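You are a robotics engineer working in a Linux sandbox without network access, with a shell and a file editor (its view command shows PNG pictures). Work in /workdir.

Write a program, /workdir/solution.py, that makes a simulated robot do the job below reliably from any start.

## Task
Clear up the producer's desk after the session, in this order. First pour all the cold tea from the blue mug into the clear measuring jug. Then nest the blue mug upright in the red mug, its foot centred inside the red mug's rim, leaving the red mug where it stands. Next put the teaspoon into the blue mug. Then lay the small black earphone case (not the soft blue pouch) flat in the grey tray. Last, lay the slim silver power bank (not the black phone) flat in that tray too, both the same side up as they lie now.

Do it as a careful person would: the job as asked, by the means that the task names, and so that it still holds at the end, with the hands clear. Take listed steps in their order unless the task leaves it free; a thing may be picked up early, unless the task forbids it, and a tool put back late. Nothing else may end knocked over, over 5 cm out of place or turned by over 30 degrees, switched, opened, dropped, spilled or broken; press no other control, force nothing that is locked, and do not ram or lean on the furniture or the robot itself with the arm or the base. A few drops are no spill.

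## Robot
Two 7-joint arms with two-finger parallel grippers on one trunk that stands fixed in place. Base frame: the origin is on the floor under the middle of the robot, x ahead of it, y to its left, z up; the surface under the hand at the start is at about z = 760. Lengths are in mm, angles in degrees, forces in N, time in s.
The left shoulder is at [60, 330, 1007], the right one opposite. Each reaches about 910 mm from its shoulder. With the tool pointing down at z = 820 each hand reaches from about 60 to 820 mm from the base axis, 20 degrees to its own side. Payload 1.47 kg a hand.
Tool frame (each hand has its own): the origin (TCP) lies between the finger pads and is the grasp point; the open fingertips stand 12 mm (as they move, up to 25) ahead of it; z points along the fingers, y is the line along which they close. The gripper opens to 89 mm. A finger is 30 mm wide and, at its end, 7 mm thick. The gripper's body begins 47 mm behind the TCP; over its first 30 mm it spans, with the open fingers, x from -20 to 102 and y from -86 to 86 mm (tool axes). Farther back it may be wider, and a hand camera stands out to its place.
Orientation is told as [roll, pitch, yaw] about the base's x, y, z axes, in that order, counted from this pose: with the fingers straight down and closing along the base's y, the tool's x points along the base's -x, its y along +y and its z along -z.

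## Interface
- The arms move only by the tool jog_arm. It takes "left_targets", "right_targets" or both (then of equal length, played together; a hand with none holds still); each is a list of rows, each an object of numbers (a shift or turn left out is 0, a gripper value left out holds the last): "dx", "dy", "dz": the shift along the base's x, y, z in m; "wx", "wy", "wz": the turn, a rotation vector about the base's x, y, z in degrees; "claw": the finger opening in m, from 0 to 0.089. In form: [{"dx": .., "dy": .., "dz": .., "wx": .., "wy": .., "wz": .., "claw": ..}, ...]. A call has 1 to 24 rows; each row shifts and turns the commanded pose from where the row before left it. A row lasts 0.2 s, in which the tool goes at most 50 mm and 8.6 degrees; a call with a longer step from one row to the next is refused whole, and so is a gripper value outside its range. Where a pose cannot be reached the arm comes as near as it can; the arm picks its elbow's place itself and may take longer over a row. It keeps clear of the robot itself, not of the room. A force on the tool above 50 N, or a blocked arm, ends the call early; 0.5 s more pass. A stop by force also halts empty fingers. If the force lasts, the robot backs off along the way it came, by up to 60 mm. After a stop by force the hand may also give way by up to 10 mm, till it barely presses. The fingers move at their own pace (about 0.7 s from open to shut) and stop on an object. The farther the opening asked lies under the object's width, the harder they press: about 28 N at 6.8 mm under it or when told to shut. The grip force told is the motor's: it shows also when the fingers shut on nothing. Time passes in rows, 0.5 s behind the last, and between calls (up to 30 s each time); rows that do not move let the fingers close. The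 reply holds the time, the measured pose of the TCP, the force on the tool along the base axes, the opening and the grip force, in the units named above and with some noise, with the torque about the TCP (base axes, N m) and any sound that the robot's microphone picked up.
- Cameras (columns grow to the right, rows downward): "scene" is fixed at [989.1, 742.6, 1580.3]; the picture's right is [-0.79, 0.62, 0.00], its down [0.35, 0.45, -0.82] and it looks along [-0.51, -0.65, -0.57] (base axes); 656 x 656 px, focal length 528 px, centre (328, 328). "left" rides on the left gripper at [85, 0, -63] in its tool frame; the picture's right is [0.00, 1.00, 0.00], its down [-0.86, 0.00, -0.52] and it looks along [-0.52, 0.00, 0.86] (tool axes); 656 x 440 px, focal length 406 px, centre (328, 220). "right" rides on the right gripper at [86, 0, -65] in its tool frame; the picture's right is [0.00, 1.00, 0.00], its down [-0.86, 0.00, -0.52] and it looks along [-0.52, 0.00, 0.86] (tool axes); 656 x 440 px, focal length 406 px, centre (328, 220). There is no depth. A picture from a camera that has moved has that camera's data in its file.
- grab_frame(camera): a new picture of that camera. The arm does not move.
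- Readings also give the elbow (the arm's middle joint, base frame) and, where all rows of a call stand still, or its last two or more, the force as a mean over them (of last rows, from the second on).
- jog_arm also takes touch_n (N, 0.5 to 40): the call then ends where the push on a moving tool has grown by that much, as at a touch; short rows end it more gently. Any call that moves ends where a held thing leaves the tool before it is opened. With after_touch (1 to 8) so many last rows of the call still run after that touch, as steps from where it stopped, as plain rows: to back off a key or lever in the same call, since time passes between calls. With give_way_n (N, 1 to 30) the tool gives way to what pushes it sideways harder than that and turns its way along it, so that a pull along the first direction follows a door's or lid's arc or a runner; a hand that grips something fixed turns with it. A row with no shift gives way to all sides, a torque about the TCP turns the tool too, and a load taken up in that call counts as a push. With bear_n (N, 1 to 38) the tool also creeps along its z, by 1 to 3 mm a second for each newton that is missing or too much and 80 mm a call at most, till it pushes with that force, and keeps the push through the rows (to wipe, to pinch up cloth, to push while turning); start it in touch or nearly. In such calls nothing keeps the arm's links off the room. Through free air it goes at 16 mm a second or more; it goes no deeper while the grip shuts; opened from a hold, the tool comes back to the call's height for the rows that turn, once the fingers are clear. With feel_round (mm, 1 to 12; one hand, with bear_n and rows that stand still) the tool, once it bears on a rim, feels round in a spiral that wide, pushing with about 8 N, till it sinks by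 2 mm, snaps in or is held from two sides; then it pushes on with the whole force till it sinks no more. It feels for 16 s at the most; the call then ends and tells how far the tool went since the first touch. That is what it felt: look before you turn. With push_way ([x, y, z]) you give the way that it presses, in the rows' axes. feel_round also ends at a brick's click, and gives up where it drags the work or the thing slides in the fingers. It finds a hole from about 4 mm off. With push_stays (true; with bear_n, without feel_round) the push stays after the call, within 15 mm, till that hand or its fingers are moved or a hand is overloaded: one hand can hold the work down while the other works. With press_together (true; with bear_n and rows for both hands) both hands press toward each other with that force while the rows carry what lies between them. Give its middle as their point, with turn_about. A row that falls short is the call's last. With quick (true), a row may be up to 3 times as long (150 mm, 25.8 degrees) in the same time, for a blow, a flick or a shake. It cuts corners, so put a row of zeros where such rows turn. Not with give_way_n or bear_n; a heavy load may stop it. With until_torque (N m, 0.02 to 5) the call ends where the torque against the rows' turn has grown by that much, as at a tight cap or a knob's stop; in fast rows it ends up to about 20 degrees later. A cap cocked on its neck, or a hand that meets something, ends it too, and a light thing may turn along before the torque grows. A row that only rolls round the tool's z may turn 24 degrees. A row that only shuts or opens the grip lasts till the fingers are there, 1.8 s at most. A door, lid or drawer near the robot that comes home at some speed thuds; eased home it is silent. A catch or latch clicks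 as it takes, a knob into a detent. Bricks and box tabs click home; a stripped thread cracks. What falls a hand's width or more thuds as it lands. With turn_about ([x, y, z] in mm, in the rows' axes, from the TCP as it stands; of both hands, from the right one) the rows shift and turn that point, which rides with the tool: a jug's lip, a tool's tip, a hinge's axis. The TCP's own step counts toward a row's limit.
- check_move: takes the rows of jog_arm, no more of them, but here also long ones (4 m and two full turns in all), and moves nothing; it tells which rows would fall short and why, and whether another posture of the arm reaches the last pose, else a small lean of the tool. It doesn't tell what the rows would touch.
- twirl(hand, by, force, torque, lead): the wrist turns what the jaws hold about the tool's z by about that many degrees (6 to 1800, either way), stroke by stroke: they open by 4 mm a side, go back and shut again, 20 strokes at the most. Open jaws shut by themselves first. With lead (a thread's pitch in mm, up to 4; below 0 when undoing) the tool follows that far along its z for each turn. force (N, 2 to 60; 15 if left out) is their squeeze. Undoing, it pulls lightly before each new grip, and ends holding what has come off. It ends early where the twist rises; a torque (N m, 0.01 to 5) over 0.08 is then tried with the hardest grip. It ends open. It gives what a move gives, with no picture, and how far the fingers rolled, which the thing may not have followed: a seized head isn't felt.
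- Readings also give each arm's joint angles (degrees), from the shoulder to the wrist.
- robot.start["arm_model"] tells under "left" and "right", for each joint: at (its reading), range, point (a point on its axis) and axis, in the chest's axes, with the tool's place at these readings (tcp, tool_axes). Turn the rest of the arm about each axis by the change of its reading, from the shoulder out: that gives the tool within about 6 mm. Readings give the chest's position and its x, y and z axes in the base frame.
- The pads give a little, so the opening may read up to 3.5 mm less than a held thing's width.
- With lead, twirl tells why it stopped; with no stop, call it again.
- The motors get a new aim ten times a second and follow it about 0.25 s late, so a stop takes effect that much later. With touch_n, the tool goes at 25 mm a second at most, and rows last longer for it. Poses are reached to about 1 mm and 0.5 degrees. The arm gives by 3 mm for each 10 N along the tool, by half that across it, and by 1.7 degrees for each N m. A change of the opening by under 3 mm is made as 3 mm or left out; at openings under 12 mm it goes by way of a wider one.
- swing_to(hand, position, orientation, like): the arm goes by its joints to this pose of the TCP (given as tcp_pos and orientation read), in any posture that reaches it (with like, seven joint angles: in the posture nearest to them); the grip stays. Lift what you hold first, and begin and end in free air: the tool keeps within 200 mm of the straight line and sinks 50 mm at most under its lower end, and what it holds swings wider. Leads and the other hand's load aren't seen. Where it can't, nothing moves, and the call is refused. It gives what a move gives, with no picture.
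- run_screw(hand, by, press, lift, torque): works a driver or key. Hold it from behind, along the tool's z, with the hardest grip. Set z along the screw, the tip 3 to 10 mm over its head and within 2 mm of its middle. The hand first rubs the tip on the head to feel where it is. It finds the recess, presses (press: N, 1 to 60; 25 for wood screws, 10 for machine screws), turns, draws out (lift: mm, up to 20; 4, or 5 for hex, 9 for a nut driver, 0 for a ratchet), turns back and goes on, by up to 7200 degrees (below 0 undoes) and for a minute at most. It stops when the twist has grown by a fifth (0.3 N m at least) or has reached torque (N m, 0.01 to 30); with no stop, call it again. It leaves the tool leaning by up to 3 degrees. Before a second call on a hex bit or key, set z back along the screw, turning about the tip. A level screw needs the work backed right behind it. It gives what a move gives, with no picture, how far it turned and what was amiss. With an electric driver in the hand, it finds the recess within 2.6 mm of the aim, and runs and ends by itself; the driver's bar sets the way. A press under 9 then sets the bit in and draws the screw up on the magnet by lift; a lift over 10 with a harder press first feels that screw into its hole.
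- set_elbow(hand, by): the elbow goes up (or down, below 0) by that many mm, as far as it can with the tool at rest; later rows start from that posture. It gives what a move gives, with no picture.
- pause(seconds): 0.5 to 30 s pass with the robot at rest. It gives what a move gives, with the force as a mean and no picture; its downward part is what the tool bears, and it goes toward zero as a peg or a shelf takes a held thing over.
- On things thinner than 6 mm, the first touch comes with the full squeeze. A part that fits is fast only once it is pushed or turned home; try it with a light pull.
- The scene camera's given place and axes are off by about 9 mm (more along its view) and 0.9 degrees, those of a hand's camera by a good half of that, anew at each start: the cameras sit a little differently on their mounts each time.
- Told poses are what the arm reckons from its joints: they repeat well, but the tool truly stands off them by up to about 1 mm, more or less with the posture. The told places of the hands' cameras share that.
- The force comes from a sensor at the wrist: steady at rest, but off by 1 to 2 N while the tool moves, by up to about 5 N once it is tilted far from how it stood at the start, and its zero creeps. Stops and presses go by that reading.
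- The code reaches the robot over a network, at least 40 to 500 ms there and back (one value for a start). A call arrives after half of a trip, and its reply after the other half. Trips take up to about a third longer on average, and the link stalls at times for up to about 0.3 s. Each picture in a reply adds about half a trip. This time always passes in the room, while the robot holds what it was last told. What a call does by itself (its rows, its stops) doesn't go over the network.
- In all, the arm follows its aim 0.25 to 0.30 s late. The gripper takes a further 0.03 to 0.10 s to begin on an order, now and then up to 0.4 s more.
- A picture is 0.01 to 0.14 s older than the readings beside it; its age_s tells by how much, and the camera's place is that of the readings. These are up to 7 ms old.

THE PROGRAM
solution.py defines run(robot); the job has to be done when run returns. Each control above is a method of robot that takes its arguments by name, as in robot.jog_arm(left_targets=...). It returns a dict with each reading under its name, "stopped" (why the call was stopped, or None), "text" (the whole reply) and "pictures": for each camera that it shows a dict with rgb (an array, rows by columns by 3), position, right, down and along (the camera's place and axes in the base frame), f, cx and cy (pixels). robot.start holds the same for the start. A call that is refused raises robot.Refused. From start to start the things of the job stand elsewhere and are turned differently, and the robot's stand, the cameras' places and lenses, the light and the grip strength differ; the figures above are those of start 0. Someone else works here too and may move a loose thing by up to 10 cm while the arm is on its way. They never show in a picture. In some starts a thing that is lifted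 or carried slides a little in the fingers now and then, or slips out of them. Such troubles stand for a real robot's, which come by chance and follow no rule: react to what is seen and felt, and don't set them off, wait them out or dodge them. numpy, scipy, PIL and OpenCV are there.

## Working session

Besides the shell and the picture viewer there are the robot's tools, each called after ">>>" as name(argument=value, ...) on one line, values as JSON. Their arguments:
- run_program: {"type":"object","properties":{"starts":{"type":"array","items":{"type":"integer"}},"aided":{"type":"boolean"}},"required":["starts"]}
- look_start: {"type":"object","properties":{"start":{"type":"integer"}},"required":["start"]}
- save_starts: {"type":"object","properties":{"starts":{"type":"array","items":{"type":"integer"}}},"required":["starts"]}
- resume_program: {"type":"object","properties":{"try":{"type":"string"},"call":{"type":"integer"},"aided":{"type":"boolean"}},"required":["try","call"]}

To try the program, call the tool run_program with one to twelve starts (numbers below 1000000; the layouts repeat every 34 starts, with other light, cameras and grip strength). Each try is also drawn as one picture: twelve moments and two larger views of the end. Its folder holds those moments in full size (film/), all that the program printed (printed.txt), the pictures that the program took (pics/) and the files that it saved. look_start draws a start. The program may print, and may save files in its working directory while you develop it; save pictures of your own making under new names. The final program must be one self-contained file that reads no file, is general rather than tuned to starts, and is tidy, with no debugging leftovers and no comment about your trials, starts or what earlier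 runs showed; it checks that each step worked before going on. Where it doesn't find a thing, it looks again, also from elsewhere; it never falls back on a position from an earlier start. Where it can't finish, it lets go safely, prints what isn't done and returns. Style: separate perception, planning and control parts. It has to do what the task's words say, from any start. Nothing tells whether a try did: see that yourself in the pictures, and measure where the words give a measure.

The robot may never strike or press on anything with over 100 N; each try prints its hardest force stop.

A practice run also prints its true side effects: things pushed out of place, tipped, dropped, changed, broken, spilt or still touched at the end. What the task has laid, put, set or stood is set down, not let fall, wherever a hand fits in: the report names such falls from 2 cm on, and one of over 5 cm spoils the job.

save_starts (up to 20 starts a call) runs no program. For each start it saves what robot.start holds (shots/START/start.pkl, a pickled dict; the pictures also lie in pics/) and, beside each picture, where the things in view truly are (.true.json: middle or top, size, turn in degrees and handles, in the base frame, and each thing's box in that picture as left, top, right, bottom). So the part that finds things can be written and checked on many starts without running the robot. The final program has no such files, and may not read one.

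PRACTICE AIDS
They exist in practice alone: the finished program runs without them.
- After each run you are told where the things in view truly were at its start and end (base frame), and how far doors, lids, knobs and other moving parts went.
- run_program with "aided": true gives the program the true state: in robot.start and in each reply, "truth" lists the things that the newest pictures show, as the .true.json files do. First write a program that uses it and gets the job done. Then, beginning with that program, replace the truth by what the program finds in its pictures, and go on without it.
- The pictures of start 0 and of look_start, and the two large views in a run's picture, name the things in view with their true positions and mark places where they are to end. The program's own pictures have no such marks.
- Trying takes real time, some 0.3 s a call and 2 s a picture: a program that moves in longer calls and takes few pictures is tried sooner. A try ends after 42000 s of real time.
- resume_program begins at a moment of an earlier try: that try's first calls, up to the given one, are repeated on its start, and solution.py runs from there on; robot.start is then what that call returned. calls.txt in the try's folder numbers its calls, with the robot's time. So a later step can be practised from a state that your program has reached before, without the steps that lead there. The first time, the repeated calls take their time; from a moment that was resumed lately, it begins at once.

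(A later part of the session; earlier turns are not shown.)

View /workdir/dev/v.png

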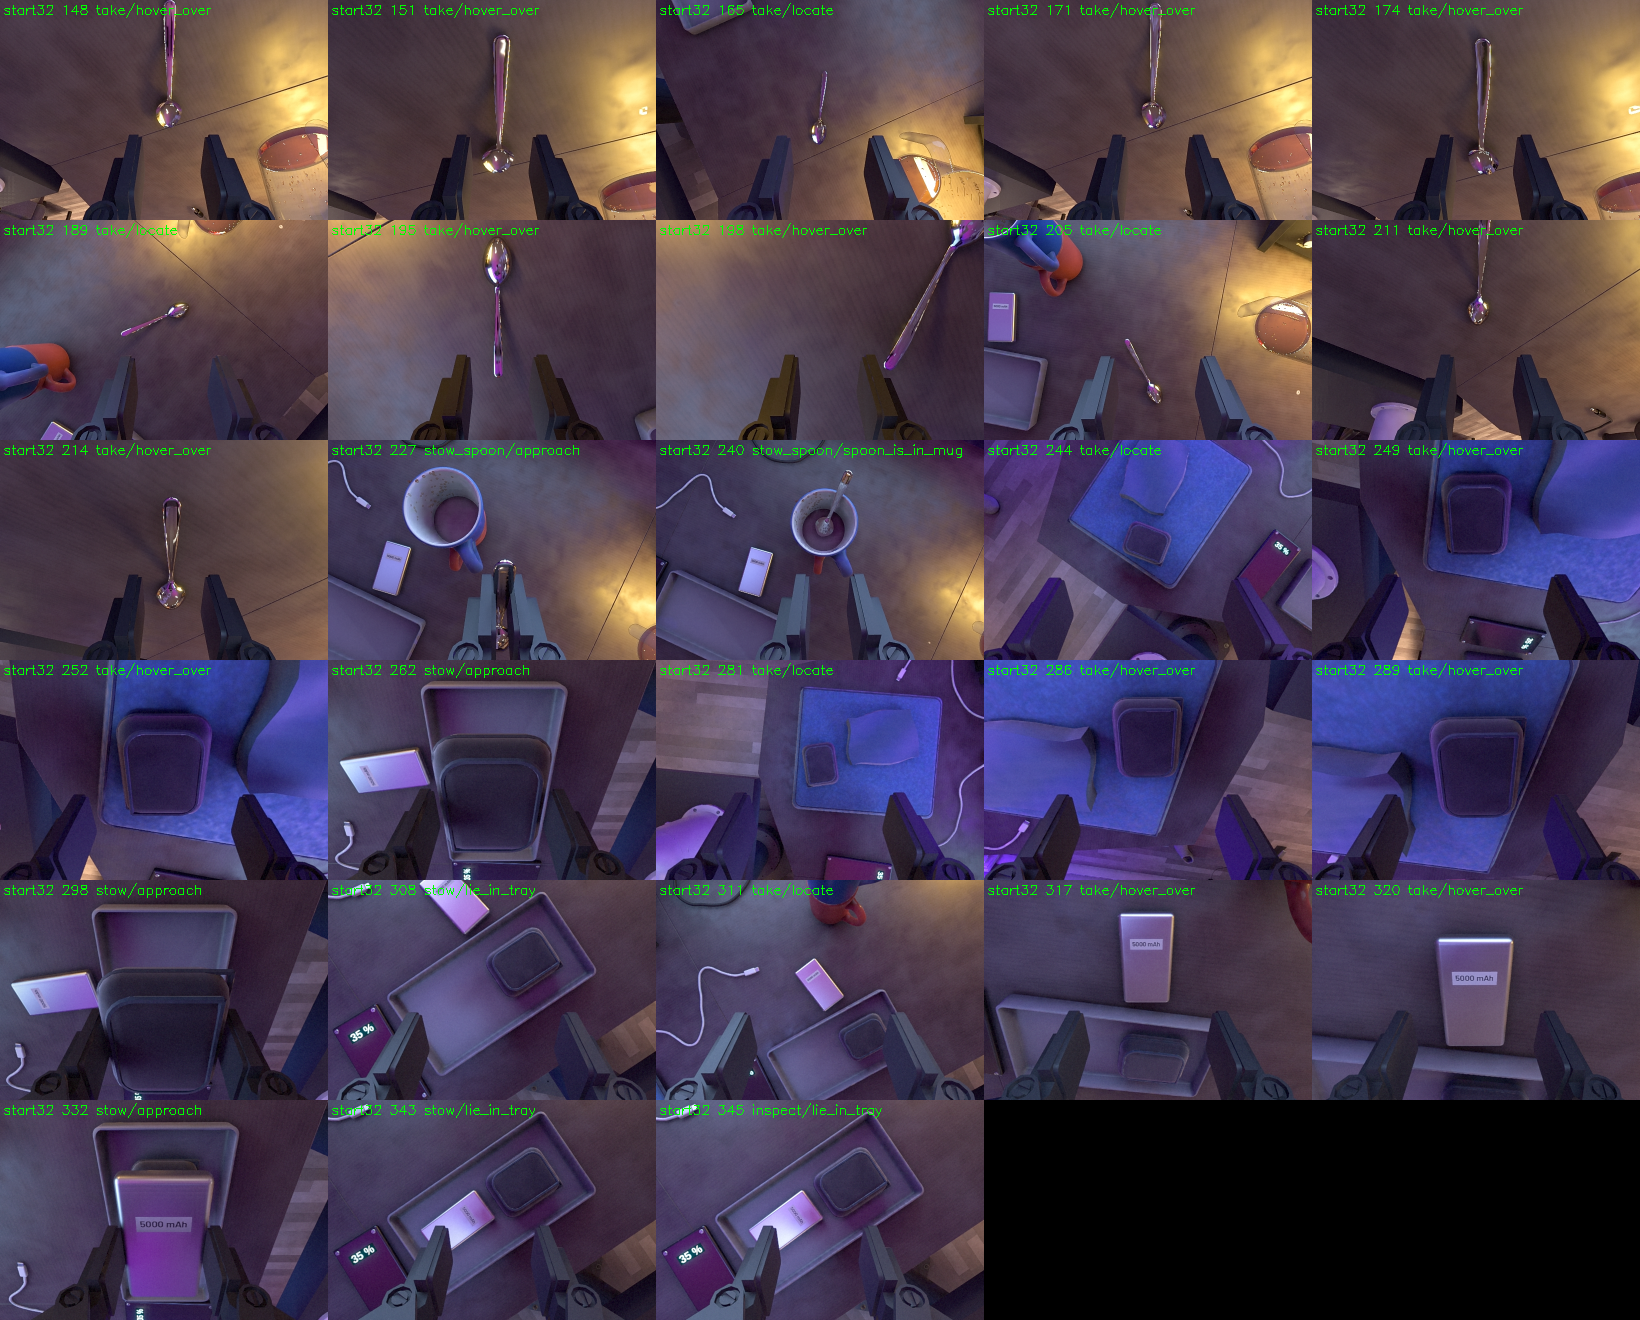

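```bash
cd /workdir; ls; wc -l src/*.py; cat src/p1_geometry.py src/p2_things.py
```

```text
dev
pics
runs
shots
solution.py
src
start0
  116 src/p1_geometry.py
  138 src/p2_things.py
  276 src/p3a_views.py
  329 src/p3b_things.py
  306 src/p4_planning.py
  194 src/p5_control.py
  236 src/p6_job.py
  175 src/p7_steps.py
 1770 total
"""Clears the producer's desk: pours the tea, nests the mugs, stows the spoon, case and power bank.

Lengths are in mm and angles in degrees. A pose is a 4 x 4 matrix in the base frame.
The parts of the file are: geometry, the things, perception, planning, control and the job.
"""
from dataclasses import dataclass, replace
from functools import cached_property
from itertools import islice, product

import cv2
import numpy as np
from scipy import fft
from scipy.ndimage import gaussian_filter1d
from scipy.optimize import least_squares
from scipy.spatial.transform import Rotation

# ======================================================================================
# Geometry
# ======================================================================================

X, Y, UP = np.eye(3)


def wrap(angle, period=360.0):
    return (angle + period / 2) % period - period / 2


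def heading(angle):
    """The level unit vector (or vectors) at an azimuth."""
    angle = np.radians(angle)
    return np.stack([np.cos(angle), np.sin(angle), np.zeros_like(angle)], axis=-1)


def azimuth(vector):
    return np.degrees(np.arctan2(vector[1], vector[0]))


def shift(vector):
    pose = np.eye(4)
    pose[:3, 3] = vector
    return pose


def turn(vector):
    """The pose of a turn about the origin, from its rotation vector."""
    pose = np.eye(4)
    pose[:3, :3] = cv2.Rodrigues(np.radians(np.asarray(vector, float)))[0]
    return pose


def inverse(pose):
    return np.linalg.inv(pose)


def apply(pose, points):
    return np.asarray(points) @ pose[:3, :3].T + pose[:3, 3]


def place_of(pose):
    return pose[:3, 3]


def yaw_of(pose):
    return azimuth(pose[:3, 0])


def lean_of(pose):
    """The angle between a thing's own up and the vertical."""
    return np.degrees(np.arccos(np.clip(pose[2, 2], -1, 1)))


def standing(place, yaw):
    return shift(place) @ turn(yaw * UP)


def raised(pose, height):
    return shift(height * UP) @ pose


def step_between(start, end):
    """The shift and the rotation vector, in base axes, that lead from one pose to another."""
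    spin = Rotation.from_matrix(end[:3, :3] @ start[:3, :3].T).as_rotvec(degrees=True)
    return place_of(end) - place_of(start), spin


def stepped(pose, move, spin):
    """The pose after a shift and a turn about its own origin, both in base axes."""
    result = turn(spin) @ pose
    result[:3, 3] = place_of(pose) + move
    return result


def blend(start, end, share):
    move, spin = step_between(start, end)
    return stepped(start, share * move, share * spin)


def same_pose(first, second):
    move, spin = step_between(first, second)
    return np.linalg.norm(move) < 4 and np.linalg.norm(spin) < 2


def level_distance(first, second):
    return np.linalg.norm(place_of(first)[:2] - place_of(second)[:2])


def hand_pose(place, side, tilt=0.0, roll=0.0):
    """A tool pose with the camera toward the azimuth `side` and the fingers leaning that way by `tilt`."""
    return standing(place, side) @ turn(-tilt * Y) @ turn((180.0 + roll) * X)


def side_of(hand):
    """The azimuth of the camera's side of a hand."""
    return azimuth(hand[:3, 1]) + 90.0



# ======================================================================================
# The things and the hand
# ======================================================================================

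DESK = 760.0
SLEEVE = DESK + 34.0
TRAY_FLOOR = 3.5
MUG_FLOOR = 7.0
NEST_DEPTH = 3.5
FULL_OPENING = 89.0


@dataclass(frozen=True)
class Prism:
    """An upright prism with a rounded rectangle for its plan; hollow if it has a wall."""
    length: float
    width: float
    corner: float
    low: float
    high: float
    x: float = 0.0
    wall: float = 0.0

    def distance(self, points, spread=0.0):
        half = np.array([self.length, self.width]) / 2
        past = np.abs(points[..., :2] - [self.x, 0.0]) - half + self.corner
        flat = np.linalg.norm(np.maximum(past, 0), axis=-1) + np.minimum(past.max(-1), 0) - self.corner
        if self.wall:
            flat = np.abs(flat + self.wall / 2) - self.wall / 2
        flat = flat - spread
        tall = np.maximum(self.low - points[..., 2], points[..., 2] - self.high)
        return np.hypot(np.maximum(flat, 0), np.maximum(tall, 0)) + np.minimum(np.maximum(flat, tall), 0)


@dataclass(frozen=True, eq=False)
class Thing:
    """A thing's frame lies under its middle, with x along its handle, its bowl or its length."""
    name: str
    prisms: tuple
    balls: np.ndarray = None    # rows of x, y, z and radius that stand for it while it is carried
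    grip_width: float = 0.0

    @property
    def body(self):
        return self.prisms[0]

    @property
    def height(self):
        return self.body.high

    @property
    def hull(self):
        """Points that span what the thing hides while it is held."""
        directions = heading(np.arange(5, 360, 10))
        body = self.body
        plan = np.sign(directions) * [body.length / 2 - body.corner, body.width / 2 - body.corner, 0]
        return np.vstack([plan + (body.corner + 1) * directions + z * UP for z in (0, body.high)])


def box_thing(name, length, width, height, corner):
    radius = height / 2
    xs, ys = np.linspace(-1, 1, 7) * (length / 2 - radius), np.array([-1, 1]) * (width / 2 - radius)
    balls = np.array([[x, y, radius, radius] for x, y in product(xs, ys)])
    return Thing(name, (Prism(length, width, corner, 0, height),), balls, width)


MUG_PRISMS = (Prism(78, 78, 39, 0, 95, wall=4), Prism(40, 12, 4, 15, 85, x=57))
MUG_BALLS = np.array([[*heading(angle)[:2] * 31, z, 8] for angle in range(0, 360, 20) for z in range(8, 90, 16)]
                     + [[x, 0, z, 7] for x, z in ((50, 78), (65, 72), (70, 55), (66, 38), (52, 23))])
SPOON_BALLS = np.array([[-65, 0, 3, 5], [-48, 0, 3, 5], [-30, 0, 6, 4], [-15, 0, 9, 4], [0, 0, 11, 4], [17, 0, 12, 4],
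                        [32, 0, 8, 7], [46, 8, 7, 7], [46, -8, 7, 7], [63, 0, 8, 7]], float)

BLUE = Thing("blue mug", MUG_PRISMS, MUG_BALLS, 78.0)
RED = Thing("red mug", MUG_PRISMS)
JUG = Thing("measuring jug", (Prism(120, 120, 60, 0, 145, wall=3), Prism(14, 24, 6, 120, 145, x=-64),
                              Prism(42, 20, 4, 30, 142, x=80)))
SPOON = Thing("teaspoon", (Prism(140, 29, 10, 0, 14),), SPOON_BALLS, 7.0)
CASE = box_thing("earphone case", 85, 66, 30, 14)
BANK = box_thing("power bank", 95, 50, 12, 3)
TRAY = Thing("tray", (Prism(250, 130, 8, 0, 25, wall=6),))
THINGS = (BLUE, RED, JUG, SPOON, TRAY, CASE, BANK)


def top_of(thing, pose):
    return apply(pose, thing.height * UP)


def displacement(thing, before, after):
    """How far a thing has moved, a turn counting by the way that its ends go."""
    spin = 0.0 if thing in (RED, JUG) else wrap(yaw_of(after) - yaw_of(before), 180.0)
    return np.linalg.norm(place_of(after) - place_of(before)) + abs(np.radians(spin)) * thing.body.length / 2


def is_in_tray(thing, pose, tray):
    corners = apply(inverse(tray) @ pose, thing.hull)
    return bool(np.all(np.abs(corners) < [TRAY.body.length / 2, TRAY.body.width / 2, TRAY.height + thing.height]))


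def fingertip(opening):
    """How far the fingertips stand ahead of the TCP."""
    return np.sqrt(55.0 ** 2 - (opening / 2 - 9) ** 2) - 30.0


FINGER_HULL = np.array([[side * x, y, z] for side in (-1, 1)
                        for x, y, z in ((11, 0, 0), (11, 6, 0), (15, 0, -55), (15, 26, -55))], float)


def hand_balls(opening):
    """Balls (x, y, z, radius in the tool frame) that stand for the fingers, palm, camera and wrist."""
    half, tip = opening / 2, fingertip(opening)
    balls = [[0, 0, -78, 22], [55, 0, -92, 15], [0, 0, -135, 42], [0, 0, -170, 46], [0, 0, -210, 48], [0, 0, -250, 58]]
    for side in (-1, 1):
        balls += [[x, side * (half + 4), tip - back, 5] for x in (-10, 0, 10) for back in (5, 14, 23, 32)]
        for x in (-5, 5):
            balls += [[x, side * (half + 12), tip - 43, 10], [x, side * (half + 22), tip - 55, 11],
                      [x, side * (half + 30), tip - 68, 12], [x, side * (half + 16), -68, 13]]
        balls += [[0, side * 28, -78, 22], [0, side * 22, -105, 32], [88, side * 8, -72, 21]]
    return np.array(balls, float)


def moved_balls(pose, balls):
    return np.column_stack([apply(pose, balls[:, :3]), balls[:, 3]])


@dataclass
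class Grip:
    """How a hand holds a thing: `offset` is the thing's pose in the tool frame."""
    thing: Thing
    offset: np.ndarray

    def hand_for(self, pose):
        return pose @ inverse(self.offset)

    def balls(self, opening=None):
        hand = hand_balls(opening or self.thing.grip_width)
        return np.vstack([hand, moved_balls(self.offset, self.thing.balls)])
```

```bash
cd /workdir; cat src/p4_planning.py
```

```text
# ======================================================================================
# Planning
# ======================================================================================

SHOULDERS = {"left": np.array([60.0, 330.0, 1007.0]), "right": np.array([60.0, -330.0, 1007.0])}
CAMERA_PLACE = np.array([86.0, 0.0, -65.0])
CAMERA_TILT = 31.3
WRIST_BACK, WRIST_OFFSET, UPPER_ARM, FOREARM = 247.0, 76.0, 298.0, 351.0
LONGEST_STRETCH = 642.0
TRAVEL_MARGIN = 25.0
STEEPEST_CLIMB = 4.0
STRAY = 100.0                   # how far a loose thing may have been moved unseen
APPROACH_OPENING = {BLUE: FULL_OPENING, SPOON: 34.0, CASE: 82.0, BANK: 72.0}
RELEASE_OPENING = {BLUE: FULL_OPENING, SPOON: 22.0, CASE: 77.0, BANK: 62.0}
LIFT = {BLUE: 30.0, SPOON: 26.0, CASE: 45.0, BANK: 30.0}
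SPOON_TIPS = 1.2                # the fingertips' height over the desk as they take the spoon
POUR_ANGLES = np.arange(0.0, 116.0, 5.0)
POUR_HEIGHTS = ([0, 30, 45, 60, 75, 100, 115], [115, 94, 65, 46, 36, 34, 50])   # of the lip over the jug, by angle
RETURN_HEIGHTS = ([0, 50, 100, 115], [130, 112, 55, 50])                        # with room for a mug that has swung


@dataclass
class Option:
    """One way to do a step: the hand's poses in their order, and what it costs."""
    cost: float
    poses: list
    side: str = None
    grip: Grip = None


def cheapest(options):
    return sorted((option for option in options if np.isfinite(option.cost)), key=lambda option: option.cost)


def radial(side, pose):
    return azimuth(place_of(pose) - SHOULDERS[side])


def twist_of(side, hand):
    """How far the wrist is turned from having the camera outward."""
    return wrap(side_of(hand) - radial(side, hand))


def stretch(side, hand):
    """The distance from the shoulder to the wrist joint."""
    line = apply(hand, -WRIST_BACK * UP) - SHOULDERS[side]
    axial = line @ hand[:3, 2]
    return np.hypot(axial, np.sqrt(line @ line - axial ** 2) - WRIST_OFFSET)


def forearm_balls(side, hand):
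    """Balls along the forearm, for a raised elbow."""
    wrist = apply(hand, -WRIST_BACK * UP)
    line = SHOULDERS[side] - wrist
    length = np.linalg.norm(line)
    span = np.clip(length - WRIST_OFFSET / 2, 100.0, UPPER_ARM + FOREARM)
    along = (span ** 2 + FOREARM ** 2 - UPPER_ARM ** 2) / (2 * span)
    elbow = wrist + line * along / span + 0.5 * np.sqrt(max(FOREARM ** 2 - along ** 2, 0.0)) * UP
    return np.column_stack([np.linspace(wrist, elbow, 6)[1:], np.full(5, 55.0)])


def clearance(world, side, poses, balls, skip=(), spread=lambda thing: 0.0):
    """The least distance of the arm, at any of the poses, from the things of the world, each widened by its spread."""
    cloud = np.vstack([part for pose in poses for part in (moved_balls(pose, balls), forearm_balls(side, pose))])
    gaps = [(prism.distance(apply(inverse(pose), cloud[:, :3]), spread(thing)) - cloud[:, 3]).min()
            for thing, pose in world.items() if thing not in skip for prism in thing.prisms]
    return min(gaps, default=np.inf)


def strain(world, side, poses, balls, skip=()):
    """A cost for poses that are far, cramped, twisted or close to other things; infinite if they cannot be."""
    stretches = [stretch(side, pose) for pose in poses]
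    if max(stretches) > LONGEST_STRETCH:
        return np.inf
    gap = clearance(world, side, poses, balls, skip)
    if gap < 1.0:
        return np.inf
    return ((max(max(stretches) - 540, 0) / 45) ** 2 + (max(260 - min(stretches), 0) / 45) ** 2
            + (max(20 - gap, 0) / 6) ** 2 + (abs(twist_of(side, poses[0])) / 130) ** 4)


# ---------------------------------------------------------------- places to look from

OUTLOOK_HEIGHT = 520.0
FIRST_OUTLOOKS = {"left": ((440, 380, 0), (380, 540, 0), (590, 40, 0), (520, 120, 60), (520, 60, -60)),  # x, y, twist
                  "right": ((570, -350, 0), (700, -400, 0), (600, -130, 50), (540, -300, -55))}
MORE_OUTLOOKS = (("right", 600, -130), ("right", 440, -170), ("right", 680, -480), ("right", 400, -480),
                 ("left", 610, 30), ("left", 450, 200), ("left", 380, 540), ("left", 600, 520))


def aimed(hand, target, height, pitch=0.0):
    """The hand shifted so that its camera, `height` above the target, sees it `pitch` above the picture's middle."""
    ray = (hand @ turn((pitch - CAMERA_TILT) * Y))[:3, 2]
    camera = target + ray * height / ray[2]
    return shift(camera - apply(hand, CAMERA_PLACE)) @ hand


def view_from_above(side, target, height, twist=0.0, pitch=0.0):
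    """A hand pose that looks down at the target, as steeply as the reach allows."""
    for tilt in np.arange(CAMERA_TILT, 70, 6):
        hand = aimed(hand_pose(target, azimuth(target - SHOULDERS[side]) + twist, tilt), target, height, pitch)
        if stretch(side, hand) < LONGEST_STRETCH - 25:
            break
    return hand


def outlook(side, x, y, twist):
    return view_from_above(side, np.array([x, y, DESK]), OUTLOOK_HEIGHT, twist)


def looking_side(place):
    return "left" if place[1] > 40 else "right"


def outlooks_for(place):
    """Sides and hand poses that overlook the whole desk, those nearest to a place first."""
    spots = [(side, x, y, twist) for twist in (0, 60, -60) for side, x, y in MORE_OUTLOOKS]
    spots.sort(key=lambda spot: np.linalg.norm(place[:2] - spot[1:3]) + 5 * abs(spot[3]))
    return [(spot[0], outlook(*spot)) for spot in spots]


def viewpoint(side, hand, target, pose):
    """Where a hand, about to work at `hand`, sees its target past what it holds."""
    top = top_of(target, pose)
    if target is BLUE:
        hand = view_from_above(side, top, 200, pitch=12)
        return shift(55 * hand[:3, 1]) @ hand
    if target is TRAY:
        ends = top + np.outer([-0.5, 0.5], TRAY.body.length * pose[:3, 0])
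        return aimed(hand, ends[np.argmax(ends @ heading(side_of(hand)))], 180, 21)
    return aimed(hand, top, 300, 16) if target is JUG else aimed(hand, top, 250, 18)


def within_reach(side, hand, spare=15.0):
    """The pose, drawn toward the shoulder as far as it takes to reach it."""
    while stretch(side, hand) > LONGEST_STRETCH - spare and level_distance(hand, shift(SHOULDERS[side])) > 100:
        hand = shift(-3 * heading(radial(side, hand))) @ hand
    return hand


def in_free_air(world, side, hand, balls):
    """The pose, drawn in and raised as far as it takes to be in easy reach and well clear of the things."""
    hand = within_reach(side, hand)
    while clearance(world, side, [hand], balls, spread=lambda thing: 15.0) < TRAVEL_MARGIN:
        hand = within_reach(side, raised(hand, 10))
    return hand


# ---------------------------------------------------------------- ways through the air

def sweep(side, start, end, twist):
    """Poses from start to end that turn the wrist, now at `twist`, the way that keeps it within its range."""
    spin = twist_of(side, end) - twist + wrap(radial(side, end) - radial(side, start))
    unspun = stepped(end, np.zeros(3), -spin * UP)
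    shares = np.linspace(0, 1, int(abs(spin) // 75) + 2)
    return [stepped(blend(start, unspun, share), np.zeros(3), share * spin * UP) for share in shares]


def itinerary(side, start, twist, poses):
    """A few poses that stand for the whole way from start through the poses, for a check of the reach."""
    way = []
    for pose in poses:
        spin = np.linalg.norm(step_between(start, pose)[1])
        if spin > 25 or np.linalg.norm(step_between(start, pose)[0]) > 30 and spin < 1 or pose is poses[-1]:
            way += sweep(side, start, pose, twist)[1:]
            start, twist = pose, twist_of(side, pose)
    return way


def clear_level(world, side, pose, balls, lowest, spread):
    """The least height, from `lowest` on, at which a hand over this pose clears the desk and the things."""
    cloud = moved_balls(pose, balls)
    level = max(lowest, DESK + TRAVEL_MARGIN - (cloud[:, 2] - cloud[:, 3]).min() + pose[2, 3])
    while clearance(world, side, [raised(pose, level - pose[2, 3])], balls, spread=spread) < TRAVEL_MARGIN:
        level += 12
    return level


def route(world, side, start, end, balls, twist, loaded, unsure):
    """A way over the things, the unsure ones wherever they may have gone. A load is kept low as long as it can be."""
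    way = sweep(side, start, end, twist)
    count = int(np.linalg.norm(place_of(end) - place_of(start)) / (len(way) - 1) // 25) + 4
    way = [blend(a, b, share) for a, b in zip(way, way[1:]) for share in np.arange(count) / count] + [end]
    levels = np.array([clear_level(world, side, pose, balls, min(start[2, 3], end[2, 3]),
                                   lambda thing: STRAY if thing in unsure else 10.0) for pose in way])
    if loaded:
        run = np.linspace(0, level_distance(start, end), len(way))
        levels = np.max(levels - STEEPEST_CLIMB * np.abs(run - run[:, None]), axis=1)
        levels = np.minimum(np.maximum.accumulate(levels), np.maximum.accumulate(levels[::-1])[::-1])
    else:
        levels = np.maximum(levels.max(), [pose[2, 3] for pose in way])
    way = [raised(pose, level - pose[2, 3]) for pose, level in zip(way, levels)]
    return [within_reach(side, pose, spare=0.0) for pose in way] + [end]


# ---------------------------------------------------------------- grasps, in the thing's frame

def resting_hand(x, side, tilt, roll, opening, tips):
    """A grasp whose lowest finger corner lies `tips` above the support, with the pads over x."""
    hand = hand_pose(np.zeros(3), side, tilt, roll)
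    tip = fingertip(opening)
    corners = apply(hand, [[a, b * opening / 2, tip] for a, b in product((-15, 15), (-1, 1))])
    return shift([x - corners[:, 0].mean(), -corners[:, 1].mean(), tips - corners[:, 2].min()]) @ hand


def grasps(thing):
    """Pairs of a cost and a hand pose."""
    if thing is BLUE:       # with the pads well below the rim, near its weight, the mug does not swing as it is tipped
        for tilt, handle in product((40, 50), (-52, -42, -32, 32, 42, 52, 148, 164, 180, 196, 212)):
            yield (tilt - 40) / 10, hand_pose((thing.height - 30) * UP - (tilt - 22) / 2 * heading(-handle), -handle, tilt)
    elif thing is SPOON:
        yield 0.0, resting_hand(-18, 180, -15, 0, thing.grip_width, SPOON_TIPS)
        yield 1.5, resting_hand(-18, 0, 15, 0, thing.grip_width, SPOON_TIPS)
    else:
        tips = 7.0 if thing is CASE else 2.5
        for x, side, tilt, roll in product((0, -16, 16), (0, 180), (0, 8, 15, 22, 30, 45), (0, -3, 3, -6, 6)):
            yield ((x / 8) ** 2 + (tilt / 30) ** 2 + (roll / 3) ** 2,
                   resting_hand(x, side, tilt, roll, thing.grip_width, tips))


def hover_height(thing):
    """How far above its grasp the hand stands when the fingers are clear of the thing."""
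    return 66.0 if thing is BLUE else thing.height + 22.0


def pickups(world, sides, thing, destinations):
    """Grasps of a thing, judged together with the best that `destinations` offers for them."""
    options = []
    for side, (cost, local) in product(sides, grasps(thing)):
        hand = world[thing] @ local
        poses = [raised(hand, hover_height(thing) + 20), hand]
        cost += strain(world, side, poses, hand_balls(APPROACH_OPENING[thing]), skip=[thing])
        options.append(Option(cost, poses, side, Grip(thing, inverse(local))))
    rest = {other: pose for other, pose in world.items() if other is not thing}
    options = cheapest(options)[:10]
    for option in options:
        for destination in destinations:
            onward = cheapest(destination(rest, option.side, option.grip))
            option.cost += onward[0].cost if onward else np.inf
            option.poses = option.poses + (onward[0].poses if onward else [])
    return cheapest(options)


# ---------------------------------------------------------------- destinations of a held thing

def upright_hand(grip, place, side):
    """The hand that holds its thing upright at a place, with the camera toward the azimuth `side`."""
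    return grip.hand_for(standing(place, side - side_of(grip.hand_for(np.eye(4)))))


def pour_poses(jug, grip, way, lip, lift, heights):
    """Hand poses that tip the mug toward the azimuth `way`, about the lip that lies `lip` round from the camera."""
    to_lip = heading(way) * BLUE.body.width / 2 + BLUE.height * UP
    upright = upright_hand(grip, -to_lip, way - lip)
    spot = top_of(JUG, jug) - 15 * heading(way)
    return [shift(spot + (np.interp(angle, *heights) + lift) * UP) @ turn(angle * heading(way + 90)) @ upright
            for angle in POUR_ANGLES]


def pours(world, side, grip):
    """Pours across the arm's line, with the hand leaning outward, so that the wrist stays in front of the jug."""
    jug, balls = world[JUG], grip.balls()
    handle = -side_of(grip.hand_for(np.eye(4)))
    farthest = np.linalg.norm((place_of(jug) - SHOULDERS[side])[:2]) + 85
    for lip, swerve, lift in product((-48, 48), (0, -15, 15, 30), (0, 15)):
        if abs(wrap(handle - lip)) < 70:
            continue
        way = radial(side, jug) + np.sign(lip) * (90 + swerve)
        poses = pour_poses(jug, grip, way, lip, lift, POUR_HEIGHTS)
        poses += pour_poses(jug, grip, way, lip, 0, RETURN_HEIGHTS)[-2::-1]
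        cloud = np.vstack([moved_balls(pose, balls) for pose in poses[::4]])
        beyond = (np.linalg.norm(cloud[:, :2] - SHOULDERS[side][:2], axis=1) + cloud[:, 3]).max() - farthest
        cost = strain(world, side, poses[::2] + poses[-1:], balls) + (max(beyond, 0) / 10) ** 2
        yield Option(cost + (swerve / 30) ** 2 + lift / 5, poses)


def nestings(world, side, grip):
    seat = top_of(RED, world[RED]) - NEST_DEPTH * UP
    for twist in (0, -25, 25, -50, 50, -80, 80):
        hand = upright_hand(grip, seat, radial(side, world[RED]) + twist)
        poses = [raised(hand, 22), hand]
        yield Option(strain(world, side, poses, grip.balls(FULL_OPENING), skip=[RED]) + (twist / 60) ** 2, poses)


def spoon_drops(world, side, grip):
    """The spoon bowl down on the mug's floor, its handle leaning away from the hand."""
    floor = apply(world[BLUE], MUG_FLOOR * UP)
    for lean, twist in product((20, 12), range(90, 271, 20)):
        toward_hand = radial(side, world[BLUE]) + twist
        tip = floor + heading(toward_hand) * lean * 0.55
        hand = grip.hand_for(standing(tip, toward_hand) @ turn((90 - lean) * Y) @ shift([-70, 0, -8]))
        poses = [raised(hand, BLUE.height + 15), raised(hand, 50), hand]
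        cost = strain(world, side, poses, hand_balls(RELEASE_OPENING[SPOON]))
        yield Option(cost + ((twist - 180) / 90) ** 2, poses)


def tray_slots(world, side, grip):
    """The thing lengthwise at either end of the tray."""
    tray, thing = world[TRAY], grip.thing
    end = (TRAY.body.length - thing.body.length) / 2 - TRAY.body.wall - 16
    for along, yaw in product((-end, end, -end + 10, end - 10), (0, 180)):
        hand = grip.hand_for(tray @ standing([along, 0, TRAY_FLOOR], yaw))
        poses = [raised(hand, TRAY.height + 25), hand]
        yield Option(strain(world, side, poses, grip.balls(RELEASE_OPENING[thing])), poses)
```

```bash
cd /workdir; cat src/p5_control.py src/p6_job.py
```

```text
# ======================================================================================
# Control
# ======================================================================================

MOST_ROWS = 24
FINGERS_DOWN = np.diag([-1.0, 1.0, -1.0])


class Setback(Exception):
    """Something did not go as planned; a new attempt may mend it."""


class Slip(Setback):
    """A held thing has left the fingers at a pose."""

    def __init__(self, thing, pose):
        super().__init__(f"the {thing.name} left the fingers")
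        self.thing, self.pose = thing, pose


@dataclass(frozen=True)
class Pace:
    """The longest shift and turn of a row, and the number of rows over which a move gathers speed."""
    move: float
    spin: float
    ramp: int


BRISK = Pace(45.0, 8.0, 2)
CARRYING = Pace(32.0, 6.5, 3)
GENTLE = Pace(22.0, 5.0, 4)
POURING = Pace(8.0, 2.0, 2)


def row_between(start, end):
    move, spin = step_between(start, end)
    return dict(zip(("dx", "dy", "dz", "wx", "wy", "wz"), map(float, [*move / 1000, *spin])))


def eased_shares(length, ramp):
    """Shares of a way, `length` rows long at full pace, that start and end slowly."""
    count = 1
    while (speeds := np.minimum(np.minimum(np.arange(count), np.arange(count)[::-1]) + 1, ramp) / ramp).sum() < length:
        count += 1
    return np.cumsum(speeds) / speeds.sum()


def calls_along(poses, pace):
    """The way through the poses, as lists of rows that each fit into one call."""
    steps = [step_between(a, b) for a, b in zip(poses, poses[1:])]
    lengths = [max(np.linalg.norm(move) / pace.move, np.linalg.norm(spin) / pace.spin, 1e-6) for move, spin in steps]
    marks = np.concatenate([[0], np.cumsum(lengths)])
    count = int(marks[-1] // (MOST_ROWS - pace.ramp)) + 1
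    last = poses[0]
    for call in range(count):
        rows = []
        for share in eased_shares(marks[-1] / count, pace.ramp):
            where = np.interp((call + share) * marks[-1] / count, marks, np.arange(len(poses)))
            index = min(int(where), len(poses) - 2)
            pose = blend(poses[index], poses[index + 1], where - index)
            rows.append(row_between(last, pose))
            last = pose
        yield rows


class Arm:
    """One arm with its hand and camera."""

    def __init__(self, robot, side):
        self.robot, self.side, self.readings = robot, side, robot.start
        self.sign = 1 if side == "left" else -1
        self.mount = None           # the camera's true pose in its told frame
        self.grip = None

    def read(self, name):
        return np.array(self.readings[f"{self.side}_{name}"], float)

    @property
    def pose(self):
        pose = shift(self.read("tcp_pos"))
        pose[:3, :3] = Rotation.from_euler("xyz", self.read("orientation"), degrees=True).as_matrix() @ FINGERS_DOWN
        return pose

    @property
    def opening(self):
        return float(self.read("finger_gap"))

    @property
    def twist(self):
        """The wrist's twist, counted on past half a turn where the joints have gone that far."""
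        joints = self.read("joint angles")
        wound = self.sign * (joints[6] + joints[4] * np.cos(np.radians(joints[5])))
        twist = twist_of(self.side, self.pose)
        return twist if abs(twist) < 120 else wound + wrap(twist - wound)

    @property
    def balls(self):
        return self.grip.balls() if self.grip else hand_balls(self.opening)

    def holds(self, thing):
        return abs(self.opening - thing.grip_width) < 4.5 and self.read("finger_force") > 10

    def _note(self, readings):
        """Takes in a reply; returns why its call was stopped, if it was."""
        self.readings, stopped = readings, readings["stopped"]
        if self.grip and ("left the tool" in (stopped or "") or not self.holds(self.grip.thing)):
            grip, self.grip = self.grip, None
            raise Slip(grip.thing, self.pose @ grip.offset)
        return stopped

    def _jog(self, rows, **options):
        try:
            return self._note(self.robot.jog_arm(**{f"{self.side}_targets": rows}, **options))
        except self.robot.Refused as refusal:
            raise Setback(f"a move was refused: {refusal}") from refusal

    def move(self, *poses, pace=BRISK):
        """Goes through the poses in free air."""
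        for rows in calls_along([self.pose, *poses], pace):
            if stopped := self._jog(rows):
                raise Setback(stopped)
        move, spin = step_between(self.pose, poses[-1])
        if np.linalg.norm(move) > 8 or np.linalg.norm(spin) > 4:
            raise Setback(f"the {self.side} hand fell short")

    def align(self, pose):
        """Goes to a nearby pose, and takes up what the arm falls short by."""
        for _ in range(2):
            if np.linalg.norm(place_of(pose) - place_of(self.pose)) > 0.7:
                self.move(pose, pace=Pace(10.0, 2.0, 2))

    def feel(self, pose, step, force=3.0):
        """Goes straight toward a pose in rows of `step`; tells whether the hand touched something on the way."""
        for rows in calls_along([self.pose, pose], Pace(step, 1.0, 1)):
            if self._jog(rows, touch_n=force):
                return True
        return False

    def probe(self, pose, span=8.0):
        """Comes down on something that lies within `span` of the pose's height; returns the push met there."""
        if self.pose[2, 3] < pose[2, 3] + span:
            self.move(raised(self.pose, pose[2, 3] + span - self.pose[2, 3]), pace=GENTLE)
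        self.align(raised(pose, span))
        self.rest()
        free = self.read("mean force")
        if not self.feel(raised(pose, -span), 0.8, force=2.5):
            raise Setback("nothing was felt where a support should be")
        self.rest()
        return self.read("mean force") - free

    def rest(self, seconds=0.5):
        self._note(self.robot.pause(seconds=seconds))

    def open(self, opening):
        self.grip = None
        self._jog([{"claw": opening / 1000}])

    def close_on(self, grip):
        """Takes hold with a firm but bounded squeeze; tells whether the thing is between the pads."""
        self._jog([{"claw": max(grip.thing.grip_width - 12, 0) / 1000}])
        self.rest()
        if self.holds(grip.thing):
            self.grip = grip
        return self.grip is not None

    def reaches(self, poses):
        """Whether the arm, from where it stands, can go through the poses."""
        poses = [self.pose, *poses]
        rows = [row_between(a, b) for a, b in zip(poses, poses[1:])]
        try:
            return "fall short" not in self.robot.check_move(**{f"{self.side}_targets": rows[:MOST_ROWS]})["text"]
        except self.robot.Refused:
            return False

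    def is_contorted(self):
        joints = self.read("joint angles")
        return abs(joints[2]) > 35 or abs(joints[4]) > 60

    def swing(self, pose):
        """Goes by the joints to a pose in free air, with the elbow up; tells whether it could."""
        orientation = Rotation.from_matrix(pose[:3, :3] @ FINGERS_DOWN).as_euler("xyz", degrees=True)
        like = [-self.sign * radial(self.side, pose), -20, 0, 110, 0, 60, self.sign * twist_of(self.side, pose)]
        try:
            return not self._note(self.robot.swing_to(hand=self.side, position=place_of(pose).tolist(),
                                                      orientation=orientation.tolist(), like=list(map(float, like))))
        except self.robot.Refused:
            return False

    def look(self):
        self.rest()
        picture = self.robot.grab_frame(camera=self.side)["pictures"][self.side]
        return View(picture, self.mount, self.pose, self.opening, self.grip)


# ======================================================================================
# The job
# ======================================================================================

ATTEMPTS = 6
UNMOVED = 15.0                  # a thing seen within this of where it was expected has not been moved
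UPRIGHT = 2.2                   # the most that the mug may lean as it is let go
SUNK = 0.6 * NEST_DEPTH         # the mug's foot is inside the rim when it stands this much lower than on it
SIDE_PUSH = 0.5                 # N
SWUNG = 15.0                    # a mug that leans this far in the fingers is set down and taken anew
SURE = 0.5                      # the merit of a sighting that needs no second look


class Workplace:
    """The two arms, what is known about the desk, and the moves that all steps of the job share."""

    def __init__(self, robot):
        self.arms = {side: Arm(robot, side) for side in SHOULDERS}
        self.parks = {side: outlook(side, *spots[0]) for side, spots in FIRST_OUTLOOKS.items()}
        self.world = {}             # where each thing was last seen
        self.homes = {}             # where each thing was first taken from
        self.covered = set()        # things that cannot be seen for another that stands on them
        self.tea_left = True
        self.has_poured = False
        self.setbacks = 0           # in the present step
        self.random = np.random.default_rng(0)

    # ------------------------------------------------------------ moving about

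    def surroundings(self, arm):
        return {thing: pose for thing, pose in self.world.items() if not (arm.grip and thing is arm.grip.thing)}

    def pace(self, arm):
        if arm.grip is None:
            return BRISK
        return GENTLE if arm.grip.thing is BLUE and self.tea_left else CARRYING

    def travel(self, arm, pose, unsure=THINGS):
        """Takes the hand to a pose, over the things on the way."""
        self.park_others(arm)
        self.follow_route(arm, pose, unsure)

    def follow_route(self, arm, pose, unsure):
        way = route(self.surroundings(arm), arm.side, arm.pose, pose, arm.balls, arm.twist, bool(arm.grip), unsure)
        for leg in (way[:1], way[1:-1], way[-1:]):
            if not same_pose(arm.pose, leg[-1]):
                arm.move(*leg, pace=self.pace(arm))

    def park(self, arm):
        park = self.parks[arm.side]
        if not same_pose(arm.pose, park):
            self.follow_route(arm, park, THINGS)
            if arm.is_contorted():
                arm.swing(park)

    def park_others(self, arm):
        for other in self.arms.values():
            if other is not arm:
                self.park(other)

    def choose(self, options, arm=None):
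        """The cheapest option that the arm can follow; after setbacks, others get their chance."""
        ranked = sorted(cheapest(options), key=lambda option: option.cost + self.setbacks * self.random.uniform(0, 2))
        for option in ranked[:10]:
            mover = arm or self.arms[option.side]
            self.park_others(mover)
            if mover.reaches(itinerary(mover.side, mover.pose, mover.twist, option.poses)):
                return option
        raise Setback("no way is in reach")

    # ------------------------------------------------------------ keeping track of things

    def look(self, arm):
        """Takes a picture, and notes how a held mug now sits between the pads."""
        view = arm.look()
        if arm.grip and arm.grip.thing is BLUE and (mug := held_mug(view)) is not None:
            arm.grip = Grip(BLUE, inverse(view.hand) @ mug)
            view = replace(view, grip=arm.grip)
        return view

    def look_from(self, arm, pose, unsure=THINGS):
        self.travel(arm, in_free_air(self.surroundings(arm), arm.side, pose, arm.balls), unsure)
        return self.look(arm)

    def views_of(self, thing, height, twists, arm=None, pitch=0.0):
        """Views from above the place of a thing, each taken only when it is asked for."""
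        for twist in twists:
            top = top_of(thing, self.world[thing])
            looker = arm or self.arms[looking_side(top)]
            yield self.look_from(looker, view_from_above(looker.side, top, height, twist, pitch))

    def sight(self, view, thing):
        """Notes where a view shows a thing; returns how far that is from where it was, or None."""
        before = self.world[thing]
        if found := find(view, thing, before):
            self.world[thing] = found.pose
            return displacement(thing, before, found.pose)
        return None

    def is_in_place(self, view, thing):
        moved = self.sight(view, thing)
        if moved is None:
            raise Setback(f"the {thing.name} is not where it was expected")
        return moved < UNMOVED

    def take_stock(self, views):
        for thing in THINGS:
            if (found := best_of(find(view, thing, None) for view in views)) and found.merit > SURE:
                self.world[thing] = found.pose

    def locate(self, thing):
        """Finds a thing near its last place, or else anywhere on the desk."""
        if thing in self.world:
            twists = np.roll((0, 60, -60), -self.setbacks)
            for view in self.views_of(thing, 380, twists):
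                if self.sight(view, thing) is not None:
                    return self.note_bystanders(view, thing)
        for side, pose in outlooks_for(place_of(self.world.get(thing, self.parks["right"]))):
            if (found := find(self.look_from(self.arms[side], pose), thing, None)) and found.merit > SURE:
                self.world[thing] = found.pose
                return
        raise Setback(f"the {thing.name} is not to be seen")

    def note_bystanders(self, view, thing):
        for other, before in self.world.items():
            if other is not thing and other not in self.covered:
                if (found := find(view, other, before)) and found.merit > SURE:
                    self.world[other] = found.pose

    def approach(self, arm, target, planner):
        """Carries the held thing to a sight of its target, following that if it has moved; returns the plan."""
        searches = [np.zeros(3), 70 * UP, *(90 * (1.5 * UP + heading(angle)) for angle in (180, 0, 90, 270))]
        misses = 0
        for _ in range(len(searches) + 3):
            plan = self.choose(planner(self.surroundings(arm), arm.side, arm.grip), arm)
            spot = shift(searches[misses]) @ viewpoint(arm.side, plan.poses[0], target, self.world[target])
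            moved = self.sight(self.look_from(arm, spot, unsure={target} - {BLUE}), target)
            if moved is not None and moved < UNMOVED:
                return self.choose(planner(self.surroundings(arm), arm.side, arm.grip), arm)
            misses = misses + 1 if moved is None else 0
            if misses == len(searches):
                break
        raise Setback(f"the {target.name} is not to be seen")

    # ------------------------------------------------------------ taking and putting down

    def hover_over(self, thing, destinations):
        """Brings an open hand just above a thing, following that if it is moved; returns the plan."""
        height = hover_height(thing)
        for _ in range(3):
            plan = self.choose(pickups(self.world, SHOULDERS, thing, destinations))
            arm = self.arms[plan.side]
            arm.open(APPROACH_OPENING[thing])
            above = raised(plan.grip.hand_for(self.world[thing]), height + 60)
            if self.is_in_place(self.look_from(arm, above), thing):
                arm.move(raised(plan.grip.hand_for(self.world[thing]), height), pace=CARRYING)
                if self.is_in_place(self.look(arm), thing):
                    return plan
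                arm.move(within_reach(arm.side, raised(arm.pose, 60)), pace=CARRYING)
        raise Setback(f"the {thing.name} does not stay in its place")

    def take(self, thing, *destinations):
        self.locate(thing)
        plan = self.hover_over(thing, destinations)
        arm, place = self.arms[plan.side], self.world[thing]
        grasp = plan.grip.hand_for(place)
        arm.align(raised(grasp, hover_height(thing)))
        touched = arm.feel(raised(grasp, 6 if thing is SPOON else 0), 4.0)
        if touched and arm.pose[2, 3] > grasp[2, 3] + min(thing.height / 5, 6):
            raise Setback(f"the fingers met something above the {thing.name}")
        if thing is SPOON:
            arm.feel(raised(grasp, -6), 1.0)
            arm.move(raised(arm.pose, SPOON_TIPS))
        if not arm.close_on(Grip(thing, inverse(raised(grasp, arm.pose[2, 3] - grasp[2, 3])) @ place)):
            raise Setback(f"the fingers missed the {thing.name}")
        self.homes.setdefault(thing, place)
        arm.move(raised(arm.pose, LIFT[thing]), pace=self.pace(arm))
        return arm

    def lower(self, arm, pose):
        """Lets the held thing down until it touches; it has to get about as low as the pose says."""
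        arm.align(raised(pose, min(arm.pose[2, 3] - pose[2, 3], 60)))
        touched = arm.feel(raised(pose, 10), 4.0) or arm.feel(raised(pose, -12), 1.2)
        if not touched or arm.pose[2, 3] > pose[2, 3] + 18:
            raise Setback(f"the {arm.grip.thing.name} did not come to rest as expected")

    def let_go(self, arm):
        thing = arm.grip.thing
        self.world[thing] = arm.pose @ arm.grip.offset
        arm.open(RELEASE_OPENING[thing])
        arm.move(raised(arm.pose, hover_height(thing) + 10), pace=GENTLE)

    def put_back(self, arm):
        thing = arm.grip.thing
        if thing is BLUE:
            self.look(arm)
        pose = arm.grip.hand_for(self.homes[thing])
        self.travel(arm, raised(pose, LIFT[thing]), unsure=())
        self.lower(arm, pose)
        self.let_go(arm)

    def note_setback(self, setback):
        print(f"Setback: {setback}")
        if isinstance(setback, Slip):
            self.world[setback.thing] = standing([*place_of(setback.pose)[:2], DESK], yaw_of(setback.pose))

    def clear_hand(self, arm):
        if arm.pose[2, 3] < DESK + 300:
            if arm.grip is None:
                arm.open(min(max(arm.opening, 30) + 12, FULL_OPENING))
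            arm.move(within_reach(arm.side, raised(arm.pose, 70)), pace=GENTLE)
        if arm.grip:
            self.put_back(arm)
        self.park(arm)

    def recover(self):
        """Leaves both hands empty and parked."""
        for arm in sorted(self.arms.values(), key=lambda arm: arm.pose[2, 3]):
            for _ in range(3):
                try:
                    self.clear_hand(arm)
                    break
                except Setback as setback:
                    self.note_setback(setback)

    def attempt(self, step):
        """Does a step, anew after each setback; tells whether it got done."""
        for self.setbacks in range(ATTEMPTS):
            try:
                step()
                return True
            except Setback as setback:
                self.note_setback(setback)
                self.recover()
        return False
```

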